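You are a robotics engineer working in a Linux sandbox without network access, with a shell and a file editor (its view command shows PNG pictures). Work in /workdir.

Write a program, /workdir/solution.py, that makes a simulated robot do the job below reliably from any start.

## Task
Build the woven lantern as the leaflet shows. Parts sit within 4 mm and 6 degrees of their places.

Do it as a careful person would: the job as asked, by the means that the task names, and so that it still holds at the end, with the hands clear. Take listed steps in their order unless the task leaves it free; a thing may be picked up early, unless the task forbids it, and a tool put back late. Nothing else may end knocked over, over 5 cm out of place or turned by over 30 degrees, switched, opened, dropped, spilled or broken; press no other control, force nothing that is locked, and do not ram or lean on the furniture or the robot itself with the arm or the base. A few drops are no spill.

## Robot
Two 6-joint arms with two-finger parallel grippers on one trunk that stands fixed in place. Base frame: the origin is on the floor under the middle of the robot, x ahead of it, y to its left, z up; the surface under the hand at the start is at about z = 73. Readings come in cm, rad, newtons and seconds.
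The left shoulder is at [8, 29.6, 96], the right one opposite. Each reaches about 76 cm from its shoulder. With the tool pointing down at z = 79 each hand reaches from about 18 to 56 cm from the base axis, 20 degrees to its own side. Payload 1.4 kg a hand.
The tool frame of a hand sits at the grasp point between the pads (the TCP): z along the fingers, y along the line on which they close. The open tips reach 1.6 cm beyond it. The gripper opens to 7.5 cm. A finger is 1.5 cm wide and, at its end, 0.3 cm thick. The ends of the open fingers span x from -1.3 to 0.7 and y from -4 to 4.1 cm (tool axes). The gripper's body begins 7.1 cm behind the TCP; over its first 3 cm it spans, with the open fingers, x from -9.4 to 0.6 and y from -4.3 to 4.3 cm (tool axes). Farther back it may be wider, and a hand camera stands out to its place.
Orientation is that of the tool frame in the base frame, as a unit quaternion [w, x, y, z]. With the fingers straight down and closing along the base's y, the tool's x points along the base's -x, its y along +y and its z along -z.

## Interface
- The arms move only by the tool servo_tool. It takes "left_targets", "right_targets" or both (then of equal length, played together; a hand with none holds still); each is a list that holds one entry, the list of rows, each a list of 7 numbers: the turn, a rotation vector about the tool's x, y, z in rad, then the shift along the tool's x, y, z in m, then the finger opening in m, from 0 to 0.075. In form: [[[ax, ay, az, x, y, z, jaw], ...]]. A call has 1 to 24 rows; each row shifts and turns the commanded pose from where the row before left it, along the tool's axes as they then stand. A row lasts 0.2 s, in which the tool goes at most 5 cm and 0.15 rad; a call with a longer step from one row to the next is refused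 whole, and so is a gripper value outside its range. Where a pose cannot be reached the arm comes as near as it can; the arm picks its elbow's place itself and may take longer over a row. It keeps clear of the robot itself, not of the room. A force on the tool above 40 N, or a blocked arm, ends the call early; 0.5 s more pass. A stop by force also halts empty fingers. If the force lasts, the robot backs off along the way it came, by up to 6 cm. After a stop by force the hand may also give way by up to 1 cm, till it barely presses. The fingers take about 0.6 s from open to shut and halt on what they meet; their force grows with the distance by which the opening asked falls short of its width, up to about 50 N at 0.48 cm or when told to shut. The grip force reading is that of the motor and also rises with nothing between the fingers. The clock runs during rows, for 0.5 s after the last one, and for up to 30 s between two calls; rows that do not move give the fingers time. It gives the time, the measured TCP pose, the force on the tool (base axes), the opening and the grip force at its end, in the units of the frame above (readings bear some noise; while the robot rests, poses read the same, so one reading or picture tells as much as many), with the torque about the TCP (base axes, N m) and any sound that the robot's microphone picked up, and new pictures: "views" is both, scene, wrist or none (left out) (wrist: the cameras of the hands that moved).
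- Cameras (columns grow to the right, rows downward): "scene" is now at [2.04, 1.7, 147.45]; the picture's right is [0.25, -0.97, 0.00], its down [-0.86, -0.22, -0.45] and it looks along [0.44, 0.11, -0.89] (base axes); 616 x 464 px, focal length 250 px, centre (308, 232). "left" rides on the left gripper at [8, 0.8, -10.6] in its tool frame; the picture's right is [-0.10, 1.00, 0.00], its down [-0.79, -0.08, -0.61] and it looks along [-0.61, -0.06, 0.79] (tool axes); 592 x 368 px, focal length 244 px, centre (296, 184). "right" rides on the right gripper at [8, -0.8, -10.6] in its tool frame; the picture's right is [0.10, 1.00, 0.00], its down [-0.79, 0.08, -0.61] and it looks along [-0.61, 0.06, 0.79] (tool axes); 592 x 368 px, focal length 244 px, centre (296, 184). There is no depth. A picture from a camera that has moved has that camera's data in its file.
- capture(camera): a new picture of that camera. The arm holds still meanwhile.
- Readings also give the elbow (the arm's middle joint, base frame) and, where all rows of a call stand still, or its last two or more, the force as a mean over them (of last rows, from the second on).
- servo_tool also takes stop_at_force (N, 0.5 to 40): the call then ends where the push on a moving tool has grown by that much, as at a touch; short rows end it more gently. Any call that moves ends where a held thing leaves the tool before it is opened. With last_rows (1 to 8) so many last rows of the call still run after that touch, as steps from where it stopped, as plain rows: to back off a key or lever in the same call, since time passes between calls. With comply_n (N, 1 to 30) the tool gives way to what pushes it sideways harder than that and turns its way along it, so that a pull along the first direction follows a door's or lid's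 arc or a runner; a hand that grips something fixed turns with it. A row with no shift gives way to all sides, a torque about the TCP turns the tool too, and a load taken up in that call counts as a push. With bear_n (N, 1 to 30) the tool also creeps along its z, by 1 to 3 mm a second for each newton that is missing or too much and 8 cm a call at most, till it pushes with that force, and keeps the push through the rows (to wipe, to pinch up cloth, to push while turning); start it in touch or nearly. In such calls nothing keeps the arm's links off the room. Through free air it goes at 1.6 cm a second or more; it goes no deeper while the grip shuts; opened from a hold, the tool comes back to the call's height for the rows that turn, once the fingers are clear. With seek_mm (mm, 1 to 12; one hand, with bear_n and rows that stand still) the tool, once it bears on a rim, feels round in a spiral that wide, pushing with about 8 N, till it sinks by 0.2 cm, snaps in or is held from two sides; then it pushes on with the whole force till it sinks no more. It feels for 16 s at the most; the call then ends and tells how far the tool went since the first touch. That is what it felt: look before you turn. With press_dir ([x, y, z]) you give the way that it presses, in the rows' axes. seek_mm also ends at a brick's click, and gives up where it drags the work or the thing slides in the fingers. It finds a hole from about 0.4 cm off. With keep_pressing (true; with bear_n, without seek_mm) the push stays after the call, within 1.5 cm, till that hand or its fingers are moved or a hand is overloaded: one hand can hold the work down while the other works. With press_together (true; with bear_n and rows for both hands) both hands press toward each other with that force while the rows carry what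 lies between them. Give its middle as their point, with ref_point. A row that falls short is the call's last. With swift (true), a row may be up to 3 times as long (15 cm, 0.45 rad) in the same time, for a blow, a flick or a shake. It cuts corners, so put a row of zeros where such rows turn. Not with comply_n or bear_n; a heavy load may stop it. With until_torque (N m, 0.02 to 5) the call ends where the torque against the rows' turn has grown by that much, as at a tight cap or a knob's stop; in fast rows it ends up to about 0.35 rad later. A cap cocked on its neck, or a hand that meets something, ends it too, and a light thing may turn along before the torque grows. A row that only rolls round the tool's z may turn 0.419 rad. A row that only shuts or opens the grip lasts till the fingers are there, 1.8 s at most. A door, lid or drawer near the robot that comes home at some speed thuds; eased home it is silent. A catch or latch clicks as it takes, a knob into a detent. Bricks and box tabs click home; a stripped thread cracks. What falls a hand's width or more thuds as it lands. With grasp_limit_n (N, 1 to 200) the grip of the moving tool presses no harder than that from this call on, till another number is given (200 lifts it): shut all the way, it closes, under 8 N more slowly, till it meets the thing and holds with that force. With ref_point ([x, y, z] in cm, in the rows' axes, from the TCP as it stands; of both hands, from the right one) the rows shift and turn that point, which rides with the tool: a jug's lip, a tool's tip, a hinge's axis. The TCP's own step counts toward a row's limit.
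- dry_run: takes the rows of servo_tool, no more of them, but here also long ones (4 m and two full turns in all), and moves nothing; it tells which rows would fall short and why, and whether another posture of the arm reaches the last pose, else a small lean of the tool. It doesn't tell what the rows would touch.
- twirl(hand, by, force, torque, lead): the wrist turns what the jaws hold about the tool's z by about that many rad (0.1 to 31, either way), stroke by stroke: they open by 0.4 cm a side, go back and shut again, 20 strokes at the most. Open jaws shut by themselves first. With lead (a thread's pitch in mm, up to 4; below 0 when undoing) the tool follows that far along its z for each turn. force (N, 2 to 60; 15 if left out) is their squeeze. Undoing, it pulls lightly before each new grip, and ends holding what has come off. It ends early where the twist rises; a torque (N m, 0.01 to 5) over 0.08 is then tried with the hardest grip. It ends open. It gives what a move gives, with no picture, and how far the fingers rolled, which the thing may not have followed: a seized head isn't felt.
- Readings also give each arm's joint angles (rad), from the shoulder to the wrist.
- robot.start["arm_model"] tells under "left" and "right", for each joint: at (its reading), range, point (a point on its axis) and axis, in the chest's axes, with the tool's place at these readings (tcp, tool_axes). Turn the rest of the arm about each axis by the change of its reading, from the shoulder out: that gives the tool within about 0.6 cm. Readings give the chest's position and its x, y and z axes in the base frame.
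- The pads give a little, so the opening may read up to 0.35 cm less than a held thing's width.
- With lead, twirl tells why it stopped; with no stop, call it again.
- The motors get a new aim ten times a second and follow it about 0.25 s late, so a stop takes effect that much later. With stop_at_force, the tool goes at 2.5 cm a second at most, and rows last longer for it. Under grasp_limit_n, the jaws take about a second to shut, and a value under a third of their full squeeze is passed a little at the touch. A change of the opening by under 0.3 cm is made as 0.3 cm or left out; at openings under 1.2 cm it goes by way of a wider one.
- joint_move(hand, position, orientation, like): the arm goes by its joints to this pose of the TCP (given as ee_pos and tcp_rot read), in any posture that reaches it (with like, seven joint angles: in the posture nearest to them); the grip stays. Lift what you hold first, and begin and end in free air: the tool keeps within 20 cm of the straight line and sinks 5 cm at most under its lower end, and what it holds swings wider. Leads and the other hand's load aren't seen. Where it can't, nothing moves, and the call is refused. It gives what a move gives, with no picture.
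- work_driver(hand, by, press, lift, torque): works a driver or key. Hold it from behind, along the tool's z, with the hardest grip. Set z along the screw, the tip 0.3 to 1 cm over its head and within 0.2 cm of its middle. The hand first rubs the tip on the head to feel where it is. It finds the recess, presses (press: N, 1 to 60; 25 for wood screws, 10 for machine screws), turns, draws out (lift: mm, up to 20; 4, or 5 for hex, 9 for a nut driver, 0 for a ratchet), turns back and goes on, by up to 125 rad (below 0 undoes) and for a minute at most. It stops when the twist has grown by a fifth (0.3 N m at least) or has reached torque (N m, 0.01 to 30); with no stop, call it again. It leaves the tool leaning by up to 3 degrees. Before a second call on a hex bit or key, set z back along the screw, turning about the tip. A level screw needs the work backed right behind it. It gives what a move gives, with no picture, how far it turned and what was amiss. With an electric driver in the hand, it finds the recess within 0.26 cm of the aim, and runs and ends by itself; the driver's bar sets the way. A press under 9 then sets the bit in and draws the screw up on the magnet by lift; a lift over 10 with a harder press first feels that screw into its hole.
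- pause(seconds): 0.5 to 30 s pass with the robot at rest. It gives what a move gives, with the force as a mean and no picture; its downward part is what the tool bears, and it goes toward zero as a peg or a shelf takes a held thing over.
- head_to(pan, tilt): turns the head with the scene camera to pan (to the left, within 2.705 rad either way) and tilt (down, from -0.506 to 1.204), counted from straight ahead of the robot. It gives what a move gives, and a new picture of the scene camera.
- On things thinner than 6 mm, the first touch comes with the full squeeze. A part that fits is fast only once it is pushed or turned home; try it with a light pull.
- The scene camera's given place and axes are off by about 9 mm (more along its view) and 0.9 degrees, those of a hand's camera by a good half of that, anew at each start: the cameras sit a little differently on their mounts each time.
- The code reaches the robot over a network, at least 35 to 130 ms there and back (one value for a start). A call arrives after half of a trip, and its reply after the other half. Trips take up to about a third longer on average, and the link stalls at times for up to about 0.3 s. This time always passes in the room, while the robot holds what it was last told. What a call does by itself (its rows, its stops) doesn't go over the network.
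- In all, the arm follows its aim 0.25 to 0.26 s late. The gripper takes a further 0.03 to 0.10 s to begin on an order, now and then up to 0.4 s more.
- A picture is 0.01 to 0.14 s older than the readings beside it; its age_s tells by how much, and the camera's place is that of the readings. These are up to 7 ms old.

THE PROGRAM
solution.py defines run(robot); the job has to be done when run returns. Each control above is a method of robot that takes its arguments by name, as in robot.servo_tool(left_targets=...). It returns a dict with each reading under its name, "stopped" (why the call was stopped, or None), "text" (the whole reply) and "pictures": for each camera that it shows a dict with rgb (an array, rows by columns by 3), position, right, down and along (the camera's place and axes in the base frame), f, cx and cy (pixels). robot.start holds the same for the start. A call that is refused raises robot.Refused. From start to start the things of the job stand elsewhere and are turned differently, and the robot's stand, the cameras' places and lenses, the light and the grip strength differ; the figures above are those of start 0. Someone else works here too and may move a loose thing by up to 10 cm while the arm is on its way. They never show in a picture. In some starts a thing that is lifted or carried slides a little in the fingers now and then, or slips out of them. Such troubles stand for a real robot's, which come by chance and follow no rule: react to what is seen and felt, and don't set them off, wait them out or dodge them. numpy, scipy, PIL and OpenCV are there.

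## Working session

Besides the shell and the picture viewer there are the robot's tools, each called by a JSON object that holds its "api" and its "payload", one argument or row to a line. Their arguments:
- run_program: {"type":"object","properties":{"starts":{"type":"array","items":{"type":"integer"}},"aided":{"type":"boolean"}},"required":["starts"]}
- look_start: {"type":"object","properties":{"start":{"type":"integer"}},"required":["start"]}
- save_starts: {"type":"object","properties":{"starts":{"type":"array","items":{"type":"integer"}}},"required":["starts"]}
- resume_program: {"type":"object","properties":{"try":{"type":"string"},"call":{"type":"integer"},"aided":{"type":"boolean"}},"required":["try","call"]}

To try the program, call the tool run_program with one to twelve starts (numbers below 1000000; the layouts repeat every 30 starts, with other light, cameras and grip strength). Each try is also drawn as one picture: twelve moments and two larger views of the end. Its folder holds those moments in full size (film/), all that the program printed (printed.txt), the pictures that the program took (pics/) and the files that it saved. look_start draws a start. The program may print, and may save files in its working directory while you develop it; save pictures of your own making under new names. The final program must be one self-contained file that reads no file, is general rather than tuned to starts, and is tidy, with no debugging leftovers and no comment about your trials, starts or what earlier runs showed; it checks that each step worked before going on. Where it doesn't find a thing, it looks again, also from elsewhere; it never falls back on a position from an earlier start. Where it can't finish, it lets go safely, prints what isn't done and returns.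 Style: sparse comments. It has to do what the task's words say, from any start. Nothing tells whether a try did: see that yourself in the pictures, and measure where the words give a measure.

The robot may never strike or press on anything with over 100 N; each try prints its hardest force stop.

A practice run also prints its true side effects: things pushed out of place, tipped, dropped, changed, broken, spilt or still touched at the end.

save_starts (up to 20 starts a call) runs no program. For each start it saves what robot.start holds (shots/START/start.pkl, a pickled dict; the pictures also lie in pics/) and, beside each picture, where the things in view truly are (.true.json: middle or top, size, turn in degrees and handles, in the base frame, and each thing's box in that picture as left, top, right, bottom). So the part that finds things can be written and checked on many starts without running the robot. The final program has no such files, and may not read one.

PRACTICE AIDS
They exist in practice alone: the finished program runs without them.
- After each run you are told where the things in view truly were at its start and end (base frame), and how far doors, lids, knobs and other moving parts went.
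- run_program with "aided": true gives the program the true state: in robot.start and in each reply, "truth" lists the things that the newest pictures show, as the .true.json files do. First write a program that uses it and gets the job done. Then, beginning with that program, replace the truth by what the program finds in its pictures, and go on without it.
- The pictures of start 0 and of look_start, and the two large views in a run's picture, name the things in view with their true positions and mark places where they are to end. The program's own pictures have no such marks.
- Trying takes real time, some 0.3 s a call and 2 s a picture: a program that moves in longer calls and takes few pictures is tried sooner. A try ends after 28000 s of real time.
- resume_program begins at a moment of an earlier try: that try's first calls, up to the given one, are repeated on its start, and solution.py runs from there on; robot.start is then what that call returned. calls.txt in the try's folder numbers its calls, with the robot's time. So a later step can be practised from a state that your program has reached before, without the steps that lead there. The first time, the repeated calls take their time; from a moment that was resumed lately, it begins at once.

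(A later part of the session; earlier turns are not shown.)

```bash
cd /workdir && cat src/f_calib.py src/g_ribs.py
```

```text
class Sighting:
    """The steps that tell where the things and the hands truly are."""

    def furnish(self):
        """Builds the room's solids from what is known."""
        self.solids.clear()
        self.solids["table"] = lambda P: P[..., 2] - TABLE
        self.solids["sill"] = lambda P: 82 - P[..., 0]
        self.solids["leaflet"] = leaflet_solid(self.leaflet)
        self.solids["foot"] = drum(self.foot[:3, 3], FOOT_R, FOOT_TOP + 0.2)
        self.solids["ring"] = drum(self.foot[:3, 3], 2.4, RING_TOP + 5.7 * ("candle" in self.placed))
        self.solids["block"] = box(self.rack @ pose(-2.5 * Z), RACK_PLATE + 2.5 * Z)
        self.solids.update({("rack", slot): rib_solid(self.racked(slot)) for slot in self.slots})
        self.solids.update({("rib", hole): rib_solid(self.planted(hole)) for hole in self.holes})
        self.solids.update({name: SHAPES[name].solid(self.seat(name)) for name in self.placed})
        self.solids.update({name: SHAPES[name].solid(T) for name, T in self.at.items()})

    def scene_views(self, hidden=()):
        for hand in self.hands:
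            hand.park()
        for pan, tilt in ((0.25, 1.0), (0, 1.1), (0.5, 0.9)):
            picture = self.robot.head_to(pan=pan, tilt=tilt)["pictures"]["scene"]
            yield View(picture, shifted(View(picture).T, self.scene_error), None, hidden)

    def all_views(self, hidden=NO_BALLS):
        """The scene camera's pictures, then the hands' from all over the table."""
        yield from self.scene_views(hidden)
        for x, y in itertools.product((20, 58, 40), (15, 35, 55, -10, -30)):
            hand = self.left if y > 0 else self.right
            hand.other.park()
            if self.look_at(hand, np.array([x, y, TABLE]), 0, 0.2, 22):
                yield hand.view(hidden)

    def get_bearings(self):
        """Finds everything with the scene camera, then calibrates the left hand on the foot and the rack."""
        self.scene_error = np.zeros(3)
        for view in self.scene_views():
            found, rack, leaflet = search_table(view, SHAPES), search_rack(view), search_leaflet(view)
            if "foot" in found and rack is not None and leaflet is not None:
                break
        else:
            raise Trouble("the foot, the rack or the leaflet is not to be seen")
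        self.foot, self.rack, self.leaflet = shifted(found.pop("foot"), (FOOT_TOP - TABLE) * Z), rack, leaflet
        self.at, seen = found, self.foot
        self.furnish()
        self.foot, self.rack = self.calibrate_hand(self.left, [
            (self.foot, find_foot, ((0, 0, 17), (0.7, 0.35, 14), (0, 0.6, 16), (-0.7, 0.35, 14))),
            (self.rack, find_rack, ((0, 0.3, 20), (0.5, 0.6, 19)))], [0.02, 1, 1])
        self.scene_error = offset(seen, self.foot)[3:]
        self.note("bearings", self.foot[:3, 3], self.rack[:3, 3], self.scene_error, list(found))
        self.leaflet = shifted(leaflet, self.scene_error)
        self.at = {name: shifted(T, self.scene_error) for name, T in found.items()}
        self.furnish()

    def ready(self, hand):
        """Makes way for this hand, and calibrates it on the rack before its first use."""
        hand.other.park()
        if not hand.calibrated:
            views = (0, 0.15, 22), (0.7, 0.45, 19), (0, 0.7, 20), (-0.7, 0.45, 19)
            self.calibrate_hand(hand, [(self.rack, find_rack, views)], [0.002, 0.05, 0.05])

    def calibrate_hand(self, hand, marks, doubt):
        """Looks at marks, given as (pose, finder, views), from several sides; returns their poses."""
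        fingers = fit_fingers(View(self.robot.start["pictures"][hand.side], hand.nominal_mount), hand.first_gap)
        hand.mount, sightings, poses = inv(fingers[0]) @ hand.nominal_mount, [], [mark[0] for mark in marks]
        for mark, (_, find, views) in enumerate(marks):
            for yaw, tilt, distance in views:
                if self.look_at(hand, poses[mark][:3, 3], yaw, tilt, distance):
                    view = hand.view()
                    T, information, quality = find(view, poses[mark])
                    self.note("sight", hand.side, mark, offset(poses[mark], T), quality)
                    if quality > 0.5:
                        sightings.append((mark, hand.read, view.T, T, information))
                        hand.mount, poses, misfit = calibrate(hand.arm, hand.nominal_mount, fingers, sightings, poses, doubt)
            if 2 * sum(sighting[0] == mark for sighting in sightings) < len(views):
                raise Trouble("the hand's camera does not find the foot or the rack")
        self.note("zero", np.degrees(hand.arm.zero), hand.arm.shift, misfit)
        if misfit > 2.5:
            raise Trouble("the sightings do not agree")
        hand.calibrated = True
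        return poses

    def lookout(self, hand, spot, yaw, tilt, distance, ignore=()):
        """Angles from which the hand's camera sees the spot well, as near as may be to the pose asked."""
        changes = np.mgrid[-1.6:1.61:0.4, -0.8:0.81:0.2, 0:13:4].reshape(3, -1).T
        screens = [solid for name, solid in self.solids.items() if name not in ignore and name[0] not in ("rib", "rack")]
        for swing, more, farther in changes[np.argsort(np.abs(changes) @ [1.1, 1.3, 0.07], kind="stable")]:
            R = attitude(hand.arm.bearing(spot) + yaw + swing, tilt + more)
            T = pose(spot - R @ [-2, 0, distance + farther], R)
            sight = line(spot + 2 * Z, (T @ hand.mount)[:3, 3], 1.0)[4:]
            if min(solid(sight).min() for solid in screens) > 1 and PLATE(sight).min() > 3:
                q = hand.arm.ik(T)
                if q is not None and hand.clearance(q, jaw=7.5) > (2 if hand.calibrated else 4):
                    return q
        return None

    def look_at(self, hand, *where):
        q = self.lookout(hand, *where)
        if q is not None:
            hand.travel(q, 1.8 if hand.calibrated else 3.5, jaw=None if hand.holds else 7.5, rest=1, picture=True)
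        return q is not None

    def locate(self, hand, name):
        """Takes a close look at a loose part."""
        for yaw in (0, 0.7):
            if self.look_at(hand, self.at[name][:3, 3], yaw, 0.3, 13, [name]):
                T, score = find_part(hand.view(NO_BALLS), SHAPES[name], self.at[name], 4)
                self.note("locate", hand.side, name, offset(self.at[name], T)[3:], score)
                if score > 0.5:
                    self.at[name] = T
                    return self.furnish()
        del self.at[name]
        self.furnish()
        raise Trouble(f"the {name} is not where it was seen")

    def survey(self, name=None):
        """Looks for all loose parts anew, and for the named one from other places too."""
        names = [other for other in list(SHAPES)[1:] if other not in self.placed]
        for view in self.all_views():
            found = search_table(view, names)
            self.at.update({n: T for n, T in found.items() if self.solids["foot"](T[:3, 3]) > 0})
            self.furnish()
            self.note("survey", {n: T[:2, 3] for n, T in found.items()})
            if name is None or name in self.at:
                return
            names = [name]
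        raise Trouble(f"the {name} is nowhere to be seen")

    def lantern_views(self):
        """Pictures of the lantern from two sides, set right by the foot's rim."""
        hand, where = self.left, (0.3, 25, self.lantern())
        self.ready(hand)
        views = [hand.view(NO_BALLS) for yaw in (0.8, -0.8) if self.look_at(hand, self.foot[:3, 3], yaw, *where)]
        foot, quality = anchor(views, self.foot, [self.solids[name] for name in self.placed])
        self.note("anchor", offset(self.foot, foot)[3:5], round(quality, 2))
        if len(views) < 2 or quality < 0.2:
            raise Trouble("the foot is not in its place")
        self.foot = foot
        self.furnish()
        return views

    def apex_view(self):
        """A picture from the point that the ribs lean toward."""
        hand, options = self.left, []
        self.ready(hand)
        for z, yaw, tilt in itertools.product((105, 107, 109), np.arange(-2.25, 2.3, 0.25), (-0.35, -0.5)):
            R = attitude(hand.arm.bearing(self.foot[:3, 3]) + yaw, tilt)
            T = pose([*self.foot[:2, 3], z] - R @ hand.mount[:3, 3], R)
            options.append((0.1 * abs(yaw) + 0.02 * (z - 105), [T], T))
        T, room = hand.choose(options, 1.8, jaw=7.5)
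        if room < 1:
            raise Trouble("the lantern cannot be seen from above")
        hand.go(T, margin=1.5, jaw=7.5, rest=1, picture=True)
        return hand.view()

    def refind_foot(self):
        """Looks for the foot round its last place. Once a band hides its holes, only its rim is to be trusted."""
        self.ready(self.left)
        bare = len(self.placed) < 2
        for yaw in (0, 0.7, -0.7):
            if self.look_at(self.left, self.foot[:3, 3], yaw, 0.3, 20, self.lantern()):
                T, _, quality = find_foot(self.left.view(), self.foot, 11)
                self.note("foot", offset(self.foot, turned_like(T, self.foot)), quality)
                if quality > (0.4 if bare else 0.2):
                    facing = turned_like(T, self.foot) if bare else self.foot
                    self.foot = pose([*T[:2, 3], FOOT_TOP], turn(heading(facing[:3, 0]) * Z))
                    self.furnish()
                    return self.count_ribs() if bare else self.lantern_views()
        raise Trouble("the foot is not to be seen")


def top_grip(slant, point=(-0.2, 0, 0.3), depth=1.1):
    """A rib's pose in the frame of a tool that holds it by its top, its tip slanted toward the camera."""
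    R = attitude(0, slant).T
    return pose(point - (RIB_LEN - depth) * R[:, 2], R)


class Ribs:
    """The steps that carry the ribs from the rack to the foot. Only the left hand plants them."""

    def racked(self, slot):
        return pose(apply(self.rack, RACK_HOLES[slot] - RACK_DEPTH * Z))

    def planted(self, hole, more=0.04):
        """The pose of a rib that stands in this hole of the foot, and leans by more than the hole does."""
        out = self.foot[:3, :3] @ around(8)[hole]
        R = turn((LEAN + more) * np.cross(out, Z) - self.holes.get(hole, 0) / RIB_LEN * out)
        return pose(self.foot[:3, 3] + HOLE_CIRCLE * out, R) @ pose(-HOLE_DEPTH * Z)

    def top_grips(self, hand):
        """Grips on a rib's top, the best first. The left hand has to see the rib's tip and reach the next hole."""
        if hand is self.right:
            return [top_grip(slant) for slant in np.radians([30, 38, 22, 46])]
        camera = View(self.robot.start["pictures"]["left"], hand.mount)
        grips = [top_grip(slant) for slant in np.radians(np.arange(25, 10, -0.5))]
        grips = [min(grips, key=lambda held: abs(camera.pixel(held[:3, 3])[1] - row)) for row in (36, 27, 20)]
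        seat = self.planted(self.next_hole()) @ pose(Z, turn(hand.arm.bearing(self.foot[:3, 3]) * Z))
        return [held for held in grips if hand.arm.ik(seat @ inv(held), spare=0.18) is not None] or grips[-1:]

    def next_hole(self):
        far = lambda hole: np.linalg.norm(self.planted(hole)[:3, 3] - self.left.arm.point[0])
        return max(set(range(8)) - set(self.holes), key=far)

    def draw_plan(self, hand, slot, rib):
        """The poses above, on and after the grip of a rib in the rack, with that grip; and their clearance."""
        bearing, options = hand.arm.bearing(rib[:3, 3]), []
        steps = pose(3.3 * Z, turn(-0.04 * Y)), pose(), pose(3.8 * Z, turn(-0.045 * Y))
        for rank, held in enumerate(self.top_grips(hand)):
            for yaw in np.radians([0, 12, -12, 25, -25, 40, -40]):
                poses = [rib @ pose(R=turn((bearing + yaw) * Z)) @ step @ inv(held) for step in steps]
                options.append((0.6 * abs(yaw) + 0.15 * rank, poses, (*poses, held)))
        return hand.choose(options, 1.2, [("rack", slot), "arm"], 2.8)

    def add_rib(self):
        if not self.left.holds and not self.right.holds:
            self.fetch_rib()
        if self.left.holds and not self.good_grip:
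            self.hand_over(self.left)
        if self.right.holds:
            self.hand_over(self.right)
        self.plant_rib(self.next_hole())

    def fetch_rib(self):
        for least in (0.7, 0.3):
            for hand in self.hands:
                for slot in sorted(self.slots, key=lambda slot: np.linalg.norm(self.racked(slot)[:3, 3] - hand.arm.point[0])):
                    if self.draw_plan(hand, slot, self.racked(slot))[1] > least:
                        return self.draw_rib(hand, slot)
        raise Trouble("no rib is in reach")

    def draw_rib(self, hand, slot):
        self.ready(hand)
        first = self.draw_plan(hand, slot, self.racked(slot))[0]
        if first is None:
            raise Trouble("a rib is out of reach")
        hand.go(first[0], jaw=2.8, rest=1, picture=True)
        rib, sure = find_standing_rib(hand.view(), self.racked(slot))
        self.note("rack", hand.side, slot, apply(rib, RIB_LEN * Z) - self.racked(slot)[:3, 3], sure)
        if sure < 0.9:
            raise Trouble("a rib is not in its place in the rack")
        _, grip, lifted, held = self.draw_plan(hand, slot, rib)[0] or first
        self.grasp_rib(hand, grip, held)
        self.slots.remove(slot)
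        self.furnish()
        hand.glide(lifted, step=1.2)

    def grasp_rib(self, hand, grip, held):
        hand.glide(grip, step=1.5)
        hand.settle(grip, 0.15)
        hand.grip(0)
        if not 0.4 < hand.gap < 1:
            hand.grip(2.8)
            raise Trouble("the fingers missed a rib")
        hand.hold("rib", shifted(held, (inv(hand.T) @ grip)[:3, 3] * [1, 0, 1]))
        self.good_grip = True

    def meeting(self, giver):
        """How a rib is held out to the other hand: the giver's pose, the taker's poses and the taker's grip."""
        taker, best = giver.other, (0, None)
        held, across = self.top_grips(taker)[0], np.sign(taker.arm.point[0, 1])
        spins = [pose(R=turn(angle * Z)) for angle in np.radians(np.arange(0, 360, 20))]
        for swing, rise, x in itertools.product((0, 0.4, -0.4), (0, 0.4, -0.4), (34, 40)):
            up = np.cos(rise) * level(across * (np.pi / 2 + swing)) + np.sin(rise) * Z
            rib = upright([x, 0, 107] - RIB_LEN / 2 * up, [x, 0, 107] + RIB_LEN / 2 * up)
            offers = [rib @ spin @ pose(RIB_LEN * Z, turn(np.pi * X)) @ inv(giver.held) for spin in spins]
            offer, room = giver.choose([(0, [T, shifted(T, -4 * up)], T) for T in offers], 4, ["arm"])
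            if room > best[0]:
                steps = [(pose(7 * Z, turn(s * 0.6 * Z)), pose(3.5 * Z), pose()) for s in (-1, 1)]
                takes = [[rib @ spin @ step @ inv(held) for step in some] for spin in spins for some in steps]
                take, also = taker.choose([(0, poses, poses) for poses in takes], 4, ["arm"], 2.8)
                best = max(best, (min(room, also), (offer, take, held)), key=lambda option: option[0])
                if best[0] > 2.5:
                    break
        if best[1] is None:
            raise Trouble("the hands cannot meet")
        return best[1]

    def hand_over(self, giver):
        taker = giver.other
        if not taker.calibrated:
            self.ready(taker)
        self.ready(giver)
        offer, (aside, before, grip), held = self.meeting(giver)
        giver.go(offer, rest=1)
        rib = giver.T @ inv(offer) @ grip @ held
        taker.go(aside, jaw=2.8, rest=1, picture=True)
        views = [taker.view()]
        taker.glide(before, step=2.5, rest=1, picture=True)
        seen, sure = find_offered_rib(views + [taker.view()], rib)
        self.note("offer", giver.side, apply(seen, RIB_LEN * Z) - apply(rib, RIB_LEN * Z), offset(rib, seen)[:3], sure)
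        if sure < 0.8:
            raise Trouble("the rib that is held out is not to be seen")
        self.grasp_rib(taker, seen @ pose(-0.5 * Z) @ inv(held), held)
        giver.let_go(2.8)
        giver.rise(-4 * rib[:3, 2])
        giver.park()

    def hole_options(self, hole):
        """Ways to plant a rib: it hovers with its tip beside the hole, so that the camera sees both."""
        hand, seat = self.left, self.planted(hole, -0.01)
        mouth, bearing = apply(seat, HOLE_DEPTH * Z), hand.arm.bearing(seat[:3, 3])
        others = [solid for name, solid in self.solids.items() if name[0] == "rib" or name == "ring"]
        for yaw in np.radians(np.arange(-60, 61, 10)):
            R = seat[:3, :3] @ turn((bearing + yaw) * Z)
            eye = (pose(mouth, R) @ inv(hand.held) @ hand.mount)[:3, 3]
            sight = (eye - mouth) / ((eye - mouth) @ R[:, 2])
            for side, back in itertools.product((1, -1), (0, 0.06)):
                tip = mouth + 1.3 * sight + 1.35 * side * R[:, 1]
                hover = upright(tip, mouth + 1.3 * sight + R @ [-back * RIB_LEN, 0, RIB_LEN], R)
                lines = np.vstack([line(end + sight, eye, 0.5) for end in (mouth, tip)])
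                hidden = any(solid(lines).min() < 0.55 for solid in others)
                poses = [T @ inv(hand.held) for T in (hover, pose(mouth, R @ turn(-back * Y)), pose(seat[:3, 3], R))]
                yield 0.5 * abs(yaw) + 3 * back + hidden, poses, (poses[0], R, back, sight)

    def plant_rib(self, hole):
        hand = self.left
        self.ready(hand)
        expected, early = apply(self.planted(hole), HOLE_DEPTH * Z), 0
        for attempt in range(6):
            choice, room = hand.choose(self.hole_options(hole), 0.7, ["foot", "table"], 1.4, NO_BALLS)
            if choice is None or room < 0:
                break
            hover, R, back, sight = choice
            if attempt:
                hand.glide(hover, step=1, rest=1, picture=True)
            else:
                hand.go(hover, margin=1.5, rest=1, picture=True)
            view = hand.view()
            held, sure = find_held_rib(view, hand.T, hand.held)
            mouth, quality = find_hole(view, expected)
            self.note("over", hole, round(room, 2), mouth - expected, round(quality, 2), held[:3, 3], apply(held, RIB_LEN * Z), round(sure, 2))
            if quality < 0.4 or np.linalg.norm(mouth - expected) > 0.7:
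                raise Trouble("a hole of the foot is not in its place")
            if sure < 0.25:
                break
            hand.hold("rib", held)
            aim = mouth + early * sight + 0.04 * max(attempt - 1, 0) * level(2.4 * attempt)
            inward = unit(np.cross(Z, R[:, 2]))

            def at(height):
                tip, deep = aim + height * R[:, 2] + max(height + 0.2, 0) * (sight - R[:, 2]), np.clip(-height, 0, 1)
                return pose(tip, turn(0.03 * deep * inward) @ R @ turn(back * (deep - 1) * Y)) @ inv(held)

            depth = self.insert(at, aim, R[:, 2], 2.3)
            if depth > 0.8:
                return self.release_rib(hole, mouth - expected)
            hand.glide(at(1), step=0.7)
            early = np.clip(early - depth - 0.1, 0, 0.5)
        self.good_grip = False
        raise Trouble("a rib does not go into its hole")

    def insert(self, at, mouth, up, deepest):
        """Lowers the load in short steps along at(height) until it is held up; returns how deep it has got."""
        hand, tip = self.left, self.left.held[:3, 3]
        hand.glide(at(1.15), step=1)
        height = asked = (apply(hand.T, tip) - mouth) @ up
        waits = 0
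        while (hand.force @ up < 3.2 or height > 0.6) and height - asked < 0.8 and height > -deepest:
            aside = np.linalg.norm(apply(at(height), tip) - apply(hand.T, tip))
            wait = height > 0.1 and aside > 0.1 + 0.12 * height and waits < 7
            step = 0 if wait else 0.35 if height > 0.7 else 0.25
            gain = 0.6 if height > -0.3 else 0.3
            hand.nudge(offset(at(height), at(height - step)) + gain * hand.correction(at(height), tip))
            height, asked, waits = (apply(hand.T, tip) - mouth) @ up, asked - step, waits + wait
            self.note("   in", round(asked, 2), round(height, 2), apply(hand.T, tip) - apply(at(height), tip), round(hand.force @ up, 1))
        hand.play([hand.aim + 0.5 * (hand.read - hand.aim)])
        return -height

    def release_rib(self, hole, error):
        """Leans the planted rib straight toward the middle, lets it go and sees that it stands."""
        hand, goal = self.left, shifted(self.planted(hole, 0.03), error)
        top, up = apply(hand.held, RIB_LEN * Z), goal[:3, 2]
        for _ in range(5):
            amiss = np.cross(up, np.cross(apply(goal, RIB_LEN * Z) - apply(hand.T, top), up))
            self.note("   top", amiss)
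            if np.linalg.norm(amiss) < 0.14:
                break
            hand.nudge(0.7 * np.r_[np.cross(up, amiss) / RIB_LEN, amiss])
        hand.let_go(1.6)
        hand.rise(3.4 * up, rest=1, picture=True)
        self.holes[hole] = 0
        self.furnish()
        sure = find_standing_rib(hand.view(), shifted(self.planted(hole), error), 0.9)[1]
        self.note("stands", hole, sure)
        if sure < 0.9 or len(self.holes) == 8:
            self.count_ribs()
        if hole not in self.holes:
            raise Trouble("a rib does not stand in its hole")

    def count_ribs(self):
        self.holes = dict.fromkeys(find_filled_holes(self.apex_view(), self.foot), 0)
        self.note("count", list(map(int, self.holes)))
        self.furnish()

    def true_ribs(self):
        """Sets those ribs right that have slid sideways in their holes."""
        for allowed in (0.25, 0.3, 0.35, 0.4, 0.4):
            tops, slid, poorest = find_rib_tops(self.apex_view(), self.foot)
            self.note("leans", slid, round(poorest, 2))
            if poorest < 0.2:
                raise Trouble("not all ribs are to be seen")
            self.holes = dict(enumerate(slid))
            self.furnish()
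            crooked = [hole for hole in np.argsort(-np.abs(slid)) if abs(slid[hole]) > allowed]
            if not any([self.straighten(hole, tops[hole]) for hole in crooked]):
                return

    def straighten(self, hole, top):
        """Shifts a rib's top in a light grip, with one finger inside the circle of ribs and one outside."""
        hand, out, options = self.left, self.foot[:3, :3] @ around(8)[hole], []
        rib, way = self.planted(hole, 0.025), -self.holes[hole] * np.cross(Z, out)
        rib = shifted(rib, top + 0.25 * out - apply(rib, RIB_LEN * Z))
        bearing = hand.arm.bearing(top)
        for yaw, slant, x in itertools.product(np.radians(np.arange(-100, 101, 10)), (0.2, 0.45, 0, 0.7), (-0.1, 0.3, -0.5)):
            tool = rib @ pose(R=turn((bearing + yaw) * Z)) @ inv(top_grip(slant, (x, 0, 0.8), 0.3))
            cost = 0.1 * abs(yaw) + 0.7 * abs(level(bearing + yaw) @ out) + 0.3 * abs(x + 0.1) + 0.2 * abs(slant - 0.2)
            options.append((cost, [shifted(tool, 2.5 * Z), tool], tool))
        tool, room = hand.choose(options, 0.6, [("rib", hole)], 1.9)
        self.note("straighten", hole, round(room, 2))
        if room < 0:
            return False
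        hand.go(shifted(tool, 2.5 * Z), margin=1.5, jaw=1.9)
        hand.glide(tool, step=1)
        hand.settle(tool, 0.15)
        goal, step = hand.T[:3, 3] + way, np.r_[np.cross(rib[:3, 2], unit(way)) / RIB_LEN, unit(way)]
        try:
            hand.grip(0, 12)
            for _ in range(5):
                left = (goal - hand.T[:3, 3]) @ unit(way)
                self.note("   top", goal - hand.T[:3, 3], round(left, 2), hand.gap, hand.force)
                if left < 0.08:
                    break
                hand.nudge(0.7 * left * step)
        finally:
            hand.grip(1.7)
        hand.rise(2.5 * Z)
        self.holes[hole] = 0
        self.furnish()
        return True
```

```bash
cd /workdir && cat src/h_parts.py src/i_job.py
```

```text
def grip_on(name, yaw, tilt, side):
    """The tool's pose in a part's frame: across the candle, spread in the crown's hole, or on a band's wall."""
    shape, R = SHAPES[name], attitude(yaw, tilt)
    if name == "candle":
        return pose((shape.height - 1.5) * Z - R @ [-0.4, 0, 0.5], R)
    if name == "crown":
        return pose((shape.height - 1.1) * Z - R @ [0, 0, 1.6], R)
    R, z = turn(yaw * Z) @ turn(side * LEAN * X) @ attitude(0, tilt), shape.height - 0.9
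    wall = z * Z + np.interp(z, *shape.profile.T[::-1]) * side * level(yaw + np.pi / 2)
    return pose(wall - R @ [-0.4, 0, 0.7], R)


def way_off(tool):
    """The shift that takes the tool off a part: up, or back along the fingers where they point at the trunk."""
    return 4.5 * (tool[:3, 2] / tool[2, 2] if tool[0, 2] < -0.3 else Z)


def jaws_for(name):
    """The openings for coming up to a part, for holding it and for letting it go."""
    return {"candle": (6.2, 0, 5.0), "crown": (0.6, 3.2, 0.6)}.get(name, (3.0, 0, 1.4))


def grips_for(name):
    """(cost, tilt, side) of the grips that hold a part well."""
    tilts = [20, 10, 30, 0, 40] if name == "crown" else [20, 10, 30, 0, 40, 50, -12, -25, -38]
    rate = 0.03 if name == "crown" else 0.01
    return [(rate * abs(tilt - 20), np.radians(tilt), side) for tilt in tilts for side in ((1,) if name in ("candle", "crown") else (1, -1))]


class Parts:
    """The steps that pick up the round parts and put them on the foot. The right hand only brings them nearer."""

    def seat(self, name):
        height = 0 if name == "candle" else 0.2 + 2.9 * STACK.index(name)
        return pose(self.foot[:3, 3] + height * Z)

    def lantern(self):
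        return ["foot", "ring", *self.placed, *(("rib", hole) for hole in self.holes)]

    def pick_plan(self, hand, name, T, grips):
        """The tool's pose for picking up a part that lies at T, and its clearance."""
        bearing, options = hand.arm.bearing(T[:3, 3]), []
        for (cost, tilt, side), yaw in itertools.product(grips, np.radians(np.arange(-100, 101, 12.5))):
            tool = T @ grip_on(name, bearing + yaw, tilt, side)
            options.append((cost + 0.4 * abs(yaw), [tool, shifted(tool, way_off(tool))], tool))
        return hand.choose(options, 1.3, [name, "table", "arm"], jaws_for(name)[0], NO_BALLS)

    def slide(self, tool):
        """How far above its seat a band has to be let go, so that the hand keeps clear of the ribs."""
        balls, heights = moved(hand_balls(1.4), tool), np.arange(17, 0.1, -0.2)
        balls = balls[np.linalg.norm(balls[:, :2] - self.foot[:2, 3], axis=1) < 7 + balls[:, 3]]
        P = balls[:, :3] + heights[:, None, None] * Z
        room = np.min([(self.solids["rib", hole](P) - balls[:, 3]).min(1) for hole in self.holes], 0)
        return heights[np.minimum.accumulate(room) > 0.3].min(initial=17)

    def put_plan(self, name, held):
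        """The part's poses over the lantern and where it is let go, and the clearance."""
        hand, seat, options = self.left, self.seat(name), []
        facing = heading(inv(held)[:3, 1]) - np.pi / 2
        hover = (RING_TOP + 1.4 if name == "candle" else 92.8) - seat[2, 3]
        for yaw in np.radians(np.arange(-90, 91, 7.5)):
            T = seat @ pose(R=turn((hand.arm.bearing(seat[:3, 3]) + yaw - facing) * Z))
            slide = self.slide(T @ inv(held)) if "band" in name else 0.15 * (name == "crown")
            poses = shifted(T, hover * Z), shifted(T, slide * Z)
            options.append((0.4 * abs(yaw) + 0.25 * slide, [P @ inv(held) for P in poses], poses))
        return hand.choose(options, 1.3, self.lantern() + ["arm"], jaws_for(name)[2], NO_BALLS)

    def fitting_grips(self, name):
        """The grips with which the left hand can put a part in its place, with the cost of doing so."""
        fitting = []
        for cost, tilt, side in grips_for(name):
            if name == "candle" and tilt < 0:
                continue
            held = inv(grip_on(name, 0, tilt, side))
            poses, room = self.put_plan(name, held)
            spare = self.put_plan(name, held @ pose(-Z, turn(0.05 * Y)))[1] if room > 0.8 else 0
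            if spare > 0.5:
                fitting.append((cost + 0.25 * (poses[1][2, 3] - self.seat(name)[2, 3]), tilt, side))
        return fitting

    def carrier(self, name, fitting):
        """Which hand takes a part, the tool's pose for it, and whether it can go on to the lantern."""
        tool, room = self.pick_plan(self.left, name, self.at[name], fitting)
        if room > 0.8:
            return self.left, tool, True
        plans = [(hand, *self.pick_plan(hand, name, self.at[name], grips_for(name))) for hand in self.hands]
        hand, other_tool, other_room = max(plans, key=lambda plan: min(plan[2], 1.3) - 0.01 * np.linalg.norm(plan[0].arm.point[0] - self.at[name][:3, 3]))
        if room > max(other_room - 0.2, 0.2):
            return self.left, tool, True
        if other_room < 0.1:
            raise Trouble(f"the {name} is out of reach")
        return hand, other_tool, False

    def fetch(self, name):
        """Ends with the part in the left hand; one that lies awkwardly is first set down nearer."""
        if name not in self.at:
            self.survey(name)
        fitting = self.fitting_grips(name)
        for _ in range(4):
            hand = self.carrier(name, fitting)[0]
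            self.ready(hand)
            self.locate(hand, name)
            chosen, tool, onward = self.carrier(name, fitting)
            self.ready(chosen)
            self.pick(chosen, name, tool)
            if onward:
                return
            self.set_down(chosen, fitting)
        raise Trouble(f"the {name} cannot be brought in reach")

    def pick(self, hand, name, tool):
        wide, tight, _ = jaws_for(name)
        hand.go(shifted(tool, way_off(tool)), jaw=wide, rest=1, picture=True)
        T, score = find_part(hand.view(NO_BALLS), SHAPES[name], self.at[name], 2)
        self.note("pick", hand.side, name, offset(self.at[name], T)[3:], round(score, 2), np.degrees(heading(tool[:3, 1]) - np.pi / 2), np.degrees(np.arcsin(-tool[2, 0])))
        if score < 0.48:
            raise Trouble(f"the {name} is not under the hand")
        tool = shifted(tool, offset(self.at[name], T)[3:])
        if np.linalg.norm(offset(hand.T, tool)[3:5]) > 0.4:
            hand.glide(shifted(tool, 0.85 * way_off(tool)), step=1.5)
        hand.glide(tool, step=1.5)
        hand.settle(tool, 0.2)
        hand.grip(tight)
        hand.hold(name, inv(hand.T) @ T)
        hand.check_hold()
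        del self.at[name]
        self.furnish()
        hand.rise(way_off(tool), rest=1, picture=True)
        self.see_load(hand)

    def see_load(self, hand):
        view = hand.view(NO_BALLS)
        view.T = hand.mount
        held, quality = find_held_part(view, SHAPES[hand.holds], hand.held)
        self.note("held", hand.holds, hand.gap, offset(hand.held, held), round(quality, 2))
        if quality > 0.3:
            hand.hold(hand.holds, held)

    def free_spots(self, hand, radius):
        """Bare places on the table, the handiest first."""
        spots = spots_in(24, 52, -28, 60, 3)
        solids = [drum(T[:3, 3], SHAPES[name].radius, 80) for name, T in self.at.items()]
        solids += [self.solids[name] for name in ("foot", "block", "leaflet")]
        spots = spots[np.min([solid(spots + Z) for solid in solids], 0) > radius + 2.5]
        far = lambda hand: np.linalg.norm(spots[:, :2] - hand.arm.point[0, :2], axis=1)
        return spots[np.argsort(np.abs(far(self.left) - 40) + np.maximum(far(hand) - 45, 0) + 0.5 * np.abs(spots[:, 0] - 32))]

    def set_down(self, hand, fitting=None):
        """Sets a part on the table, where the left hand can take it with a fitting grip."""
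        name, facing = hand.holds, heading(inv(hand.held)[:3, 1]) - np.pi / 2
        for spot in self.free_spots(hand, SHAPES[name].radius)[:40]:
            options = []
            for yaw in np.radians(np.arange(-90, 91, 15)):
                tool = pose(spot + 0.25 * Z, turn((hand.arm.bearing(spot) + yaw - facing) * Z)) @ inv(hand.held)
                options.append((0.4 * abs(yaw), [tool, shifted(tool, 4.5 * Z)], tool))
            tool, room = hand.choose(options, 1.5, ["table"], jaws_for(name)[2], NO_BALLS)
            if room > 1 and (not fitting or self.pick_plan(self.left, name, pose(spot), fitting)[1] > 1.2):
                break
        else:
            raise Trouble(f"there is no place to set the {name} down")
        self.note("set down", hand.side, name, spot)
        hand.go(shifted(tool, 4.5 * Z), rest=1, picture=True)
        place = tool @ hand.held
        self.see_load(hand)
        tool = place @ inv(hand.held)
        hand.glide(tool, step=1.2)
        hand.settle(tool, 0.2, hand.held[:3, 3])
        hand.let_go(jaws_for(name)[2])
        hand.rise(4.5 * Z)
        self.at[name] = pose(spot)
        self.furnish()

    def hover(self, name):
        """Brings the load over its place and sees how it lies in the fingers; returns where it is let go."""
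        hand = self.left
        self.ready(hand)
        for move in (hand.go, hand.glide):
            poses, room = self.put_plan(name, hand.held)
            if room < 0.2:
                raise Trouble(f"the {name} lies badly in the fingers")
            before = hand.held
            move(poses[0] @ inv(hand.held), rest=1, picture=True)
            self.see_load(hand)
            if np.linalg.norm(offset(before, hand.held) * [7, 7, 7, 1, 1, 1]) < 0.5:
                break
        return poses[1]

    def add_candle(self):
        hand = self.left
        self.fetch("candle")
        seat = self.hover("candle")
        for attempt in range(6):
            view = hand.view(moved([[0, 0, z, 2.0] for z in (0.5, 2, 3.5, 5)], hand.T @ hand.held))
            foot, _, quality = fit_outline([view], self.foot, foot_outline, (8, 5, 3, 2), [0.01] * 3 + [0.5] * 3)
            self.note("ring", offset(self.foot, foot), round(quality, 2))
            if quality < 0.4:
                raise Trouble("the foot is not in its place")
            mouth = apply(foot, (RING_TOP - FOOT_TOP) * Z) + 0.04 * max(attempt - 1, 0) * level(2.4 * attempt)
            at = lambda height: pose(mouth + height * Z, seat[:3, :3]) @ inv(hand.held)
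            if self.insert(at, mouth, Z, 1.4) > 0.65:
                break
            hand.glide(at(1.4), step=0.7, rest=1, picture=True)
            self.see_load(hand)
        else:
            raise Trouble("the candle does not go into the ring")
        hand.let_go(jaws_for("candle")[2])
        hand.rise(5.5 * Z, rest=1, picture=True)
        elsewhere = (self.look_at(hand, mouth, yaw, 0.3, 18, ["ring"]) and self.candle_stands() for yaw in (0.7, -0.7))
        if not self.candle_stands() and not any(elsewhere):
            raise Trouble("the candle does not stand in the ring")
        self.placed.append("candle")
        self.furnish()

    def candle_stands(self):
        outline, spread = SHAPES["candle"].outline, [1e-3] * 3 + [0.05] * 3
        T, _, quality = fit_outline([self.left.view(NO_BALLS)], self.seat("candle"), outline, (6, 4, 3), spread)
        self.note("candle", offset(self.seat("candle"), T)[3:], round(quality, 2))
        return quality > 0.4 and np.linalg.norm(offset(self.seat("candle"), T)) < 0.7

    def add_ring(self, name):
        """Lowers a band or the crown over the ribs as far as the hand can follow, and lets it go."""
        hand = self.left
        if name not in self.placed and name not in self.at:
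            self.placed += [name] * (name in self.stack_offsets([name]))
        if name not in self.placed:
            self.fetch(name)
            low = self.hover(name)
            self.note("slide", name, round(low[2, 3] - self.seat(name)[2, 3], 1))
            hand.glide(low @ inv(hand.held), step=1.5)
            hand.settle(low @ inv(hand.held), 0.1, hand.held[:3, 3], 6)
            self.note("off", apply(hand.T, hand.held[:3, 3]) - low[:3, 3])
            hand.let_go(jaws_for(name)[2])
            hand.rise((93.5 - low[2, 3]) * Z)
            self.placed.append(name)
        self.furnish()
        self.true_up()

    def stack_offsets(self, names):
        """How far each of these parts lies off the lantern's middle, if it is seen at the height of its seat."""
        views, offsets = self.lantern_views(), {}
        for name in names:
            others = [self.solids[other] for other in self.lantern() if other != name]
            off, quality = find_stacked_part(views, SHAPES[name], self.seat(name), others)
            self.note("   stack", name, off[:2], round(quality, 2))
            if quality > 0.3:
                offsets[name] = off * [1, 1, 0]
        return offsets

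    def true_up(self):
        """Pushes what has landed off the middle to its place, from the bottom up. The ribs centre the lowest band."""
        pushed, way, deeper = None, None, 0
        for _ in range(8):
            offsets = self.stack_offsets(self.placed[1:])
            if self.placed[-1] not in offsets:
                raise Trouble(f"the {self.placed.pop()} is not on its seat")
            for name, off in offsets.items():
                size = np.linalg.norm(off)
                if name != STACK[0] and size > (0.23 if name == self.placed[-1] else 0.28):
                    again = name == pushed and unit(off) @ way > 0.7
                    pushed, way, deeper = name, unit(off), deeper + 0.6 * size if again else 0.15
                    if self.push(name, way, deeper):
                        break
                    if size > 0.38:
                        raise Trouble(f"the {name} lies off the middle, out of the fingers' reach")
            else:
                return
        raise Trouble("the bands do not stay in the middle")

    def push_options(self, name, way):
        """Poses in which the tips of the shut fingers just touch a seated part, from about this side."""
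        seat, balls, bearing = self.seat(name), hand_balls(0), self.left.arm.bearing(self.foot[:3, 3])
        tips, shape = balls[balls[:, 2] > 1], SHAPES[name]
        asides, yaws = np.arange(-1.05, 1.1, 0.35), np.arange(-1.6, 1.7, 0.4)
        for aside, yaw, tilt, lean in itertools.product(asides, yaws, (0, 0.4, 0.8), (0, 0.3, 0.6)):
            out = level(heading(way) + aside)
            R = turn(lean * np.cross(Z, out)) @ attitude(bearing + yaw, tilt)
            tip = tips[np.argmin(tips[:, :3] @ R.T @ out)]
            reach = np.interp(1.2, *shape.profile.T[::-1]) + shape.skin + tip[3]
            T = pose(seat[:3, 3] + 1.2 * Z + reach * out - R @ tip[:3], R)
            gaps = self.solids[name](apply(T, balls[:, :3])) - balls[:, 3]
            if gaps[balls[:, 2] < 0].min() > 0.25:
                T = shifted(T, -gaps.min() * out)
                yield 0.45 * abs(aside) + 0.1 * (abs(yaw) + tilt + abs(lean - 0.3)), [T, shifted(T, 2.2 * out)], (T, out, tip[:3])

    def push(self, name, way, deeper):
        hand = self.left
        choice, room = hand.choose(self.push_options(name, way), 0.8, [name], 0)
        self.note("push", name, way[:2], round(deeper, 2), round(room, 2))
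        if room < 0.4:
            return False
        T, out, tip = choice
        T = shifted(T, -deeper * out)
        hand.go(shifted(T, 2.2 * out), margin=1.5, jaw=0)
        hand.glide(shifted(T, 0.9 * out), step=1)
        for _ in range(7):
            left = (apply(hand.T, tip) - apply(T, tip)) @ out
            self.note("   at", apply(hand.T, tip) - apply(T, tip), round(left, 2))
            if left < 0.07:
                break
            hand.nudge(0.6 * hand.correction(shifted(T, left * out), tip) - np.r_[0, 0, 0, 0.6 * left * out])
        hand.glide(shifted(T, 2.2 * out), step=1)
        return True


class Job(Sighting, Ribs, Parts):
    def __init__(self, robot):
        self.robot = robot
        self.solids = {"things": box(pose([60, 0, 80]), [45, 70, 12]), "leaflet": box(pose([70, 20, 85]), [15, 40, 15])}
        self.hands = self.left, self.right = Hand(robot, "left", self.solids), Hand(robot, "right", self.solids)
        self.left.other, self.right.other = self.right, self.left
        self.at, self.slots, self.holes, self.placed = {}, set(range(8)), {}, []
        self.good_grip = True

    def build(self):
        self.attempt(self.get_bearings)
        self.attempt(self.add_candle)
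        while len(self.holes) < 8:
            self.attempt(self.add_rib)
        for name in STACK[:-1]:
            self.attempt(self.add_ring, name)
        self.attempt(self.true_ribs)
        self.attempt(self.add_ring, "crown")

    def attempt(self, step, *args):
        for left in range(5, -1, -1):
            try:
                if left < 5:
                    self.recover()
                return step(*args)
            except (Trouble, self.robot.Refused) as trouble:
                self.note("TROUBLE", step.__name__, trouble)
                if not left:
                    raise Trouble(str(trouble)) from None

    def recover(self):
        """Backs off, and finds out anew where everything is."""
        for hand in self.hands:
            hand.rise(4 * Z)
        if self.left.calibrated:
            for hand in self.hands:
                if hand.holds in SHAPES:
                    self.set_down(hand)
            self.survey()
            self.refind_foot()

    def withdraw(self):
        for hand in self.hands:
            try:
                hand.rise(4 * Z)
                if hand.holds:
                    self.set_down(hand)
                hand.park()
            except (Trouble, self.robot.Refused) as trouble:
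                print(f"The {hand.side} hand could not be drawn back: {trouble}.")


def run(robot):
    job = Job(robot)
    try:
        job.build()
        print("The lantern is built.")
    except Trouble as trouble:
        missing = [name for name in ["candle"] + STACK if name not in job.placed]
        print(f"Not finished: {trouble}. Ribs missing: {8 - len(job.holes)}; parts missing: {', '.join(missing) or 'none'}.")
    job.withdraw()
```

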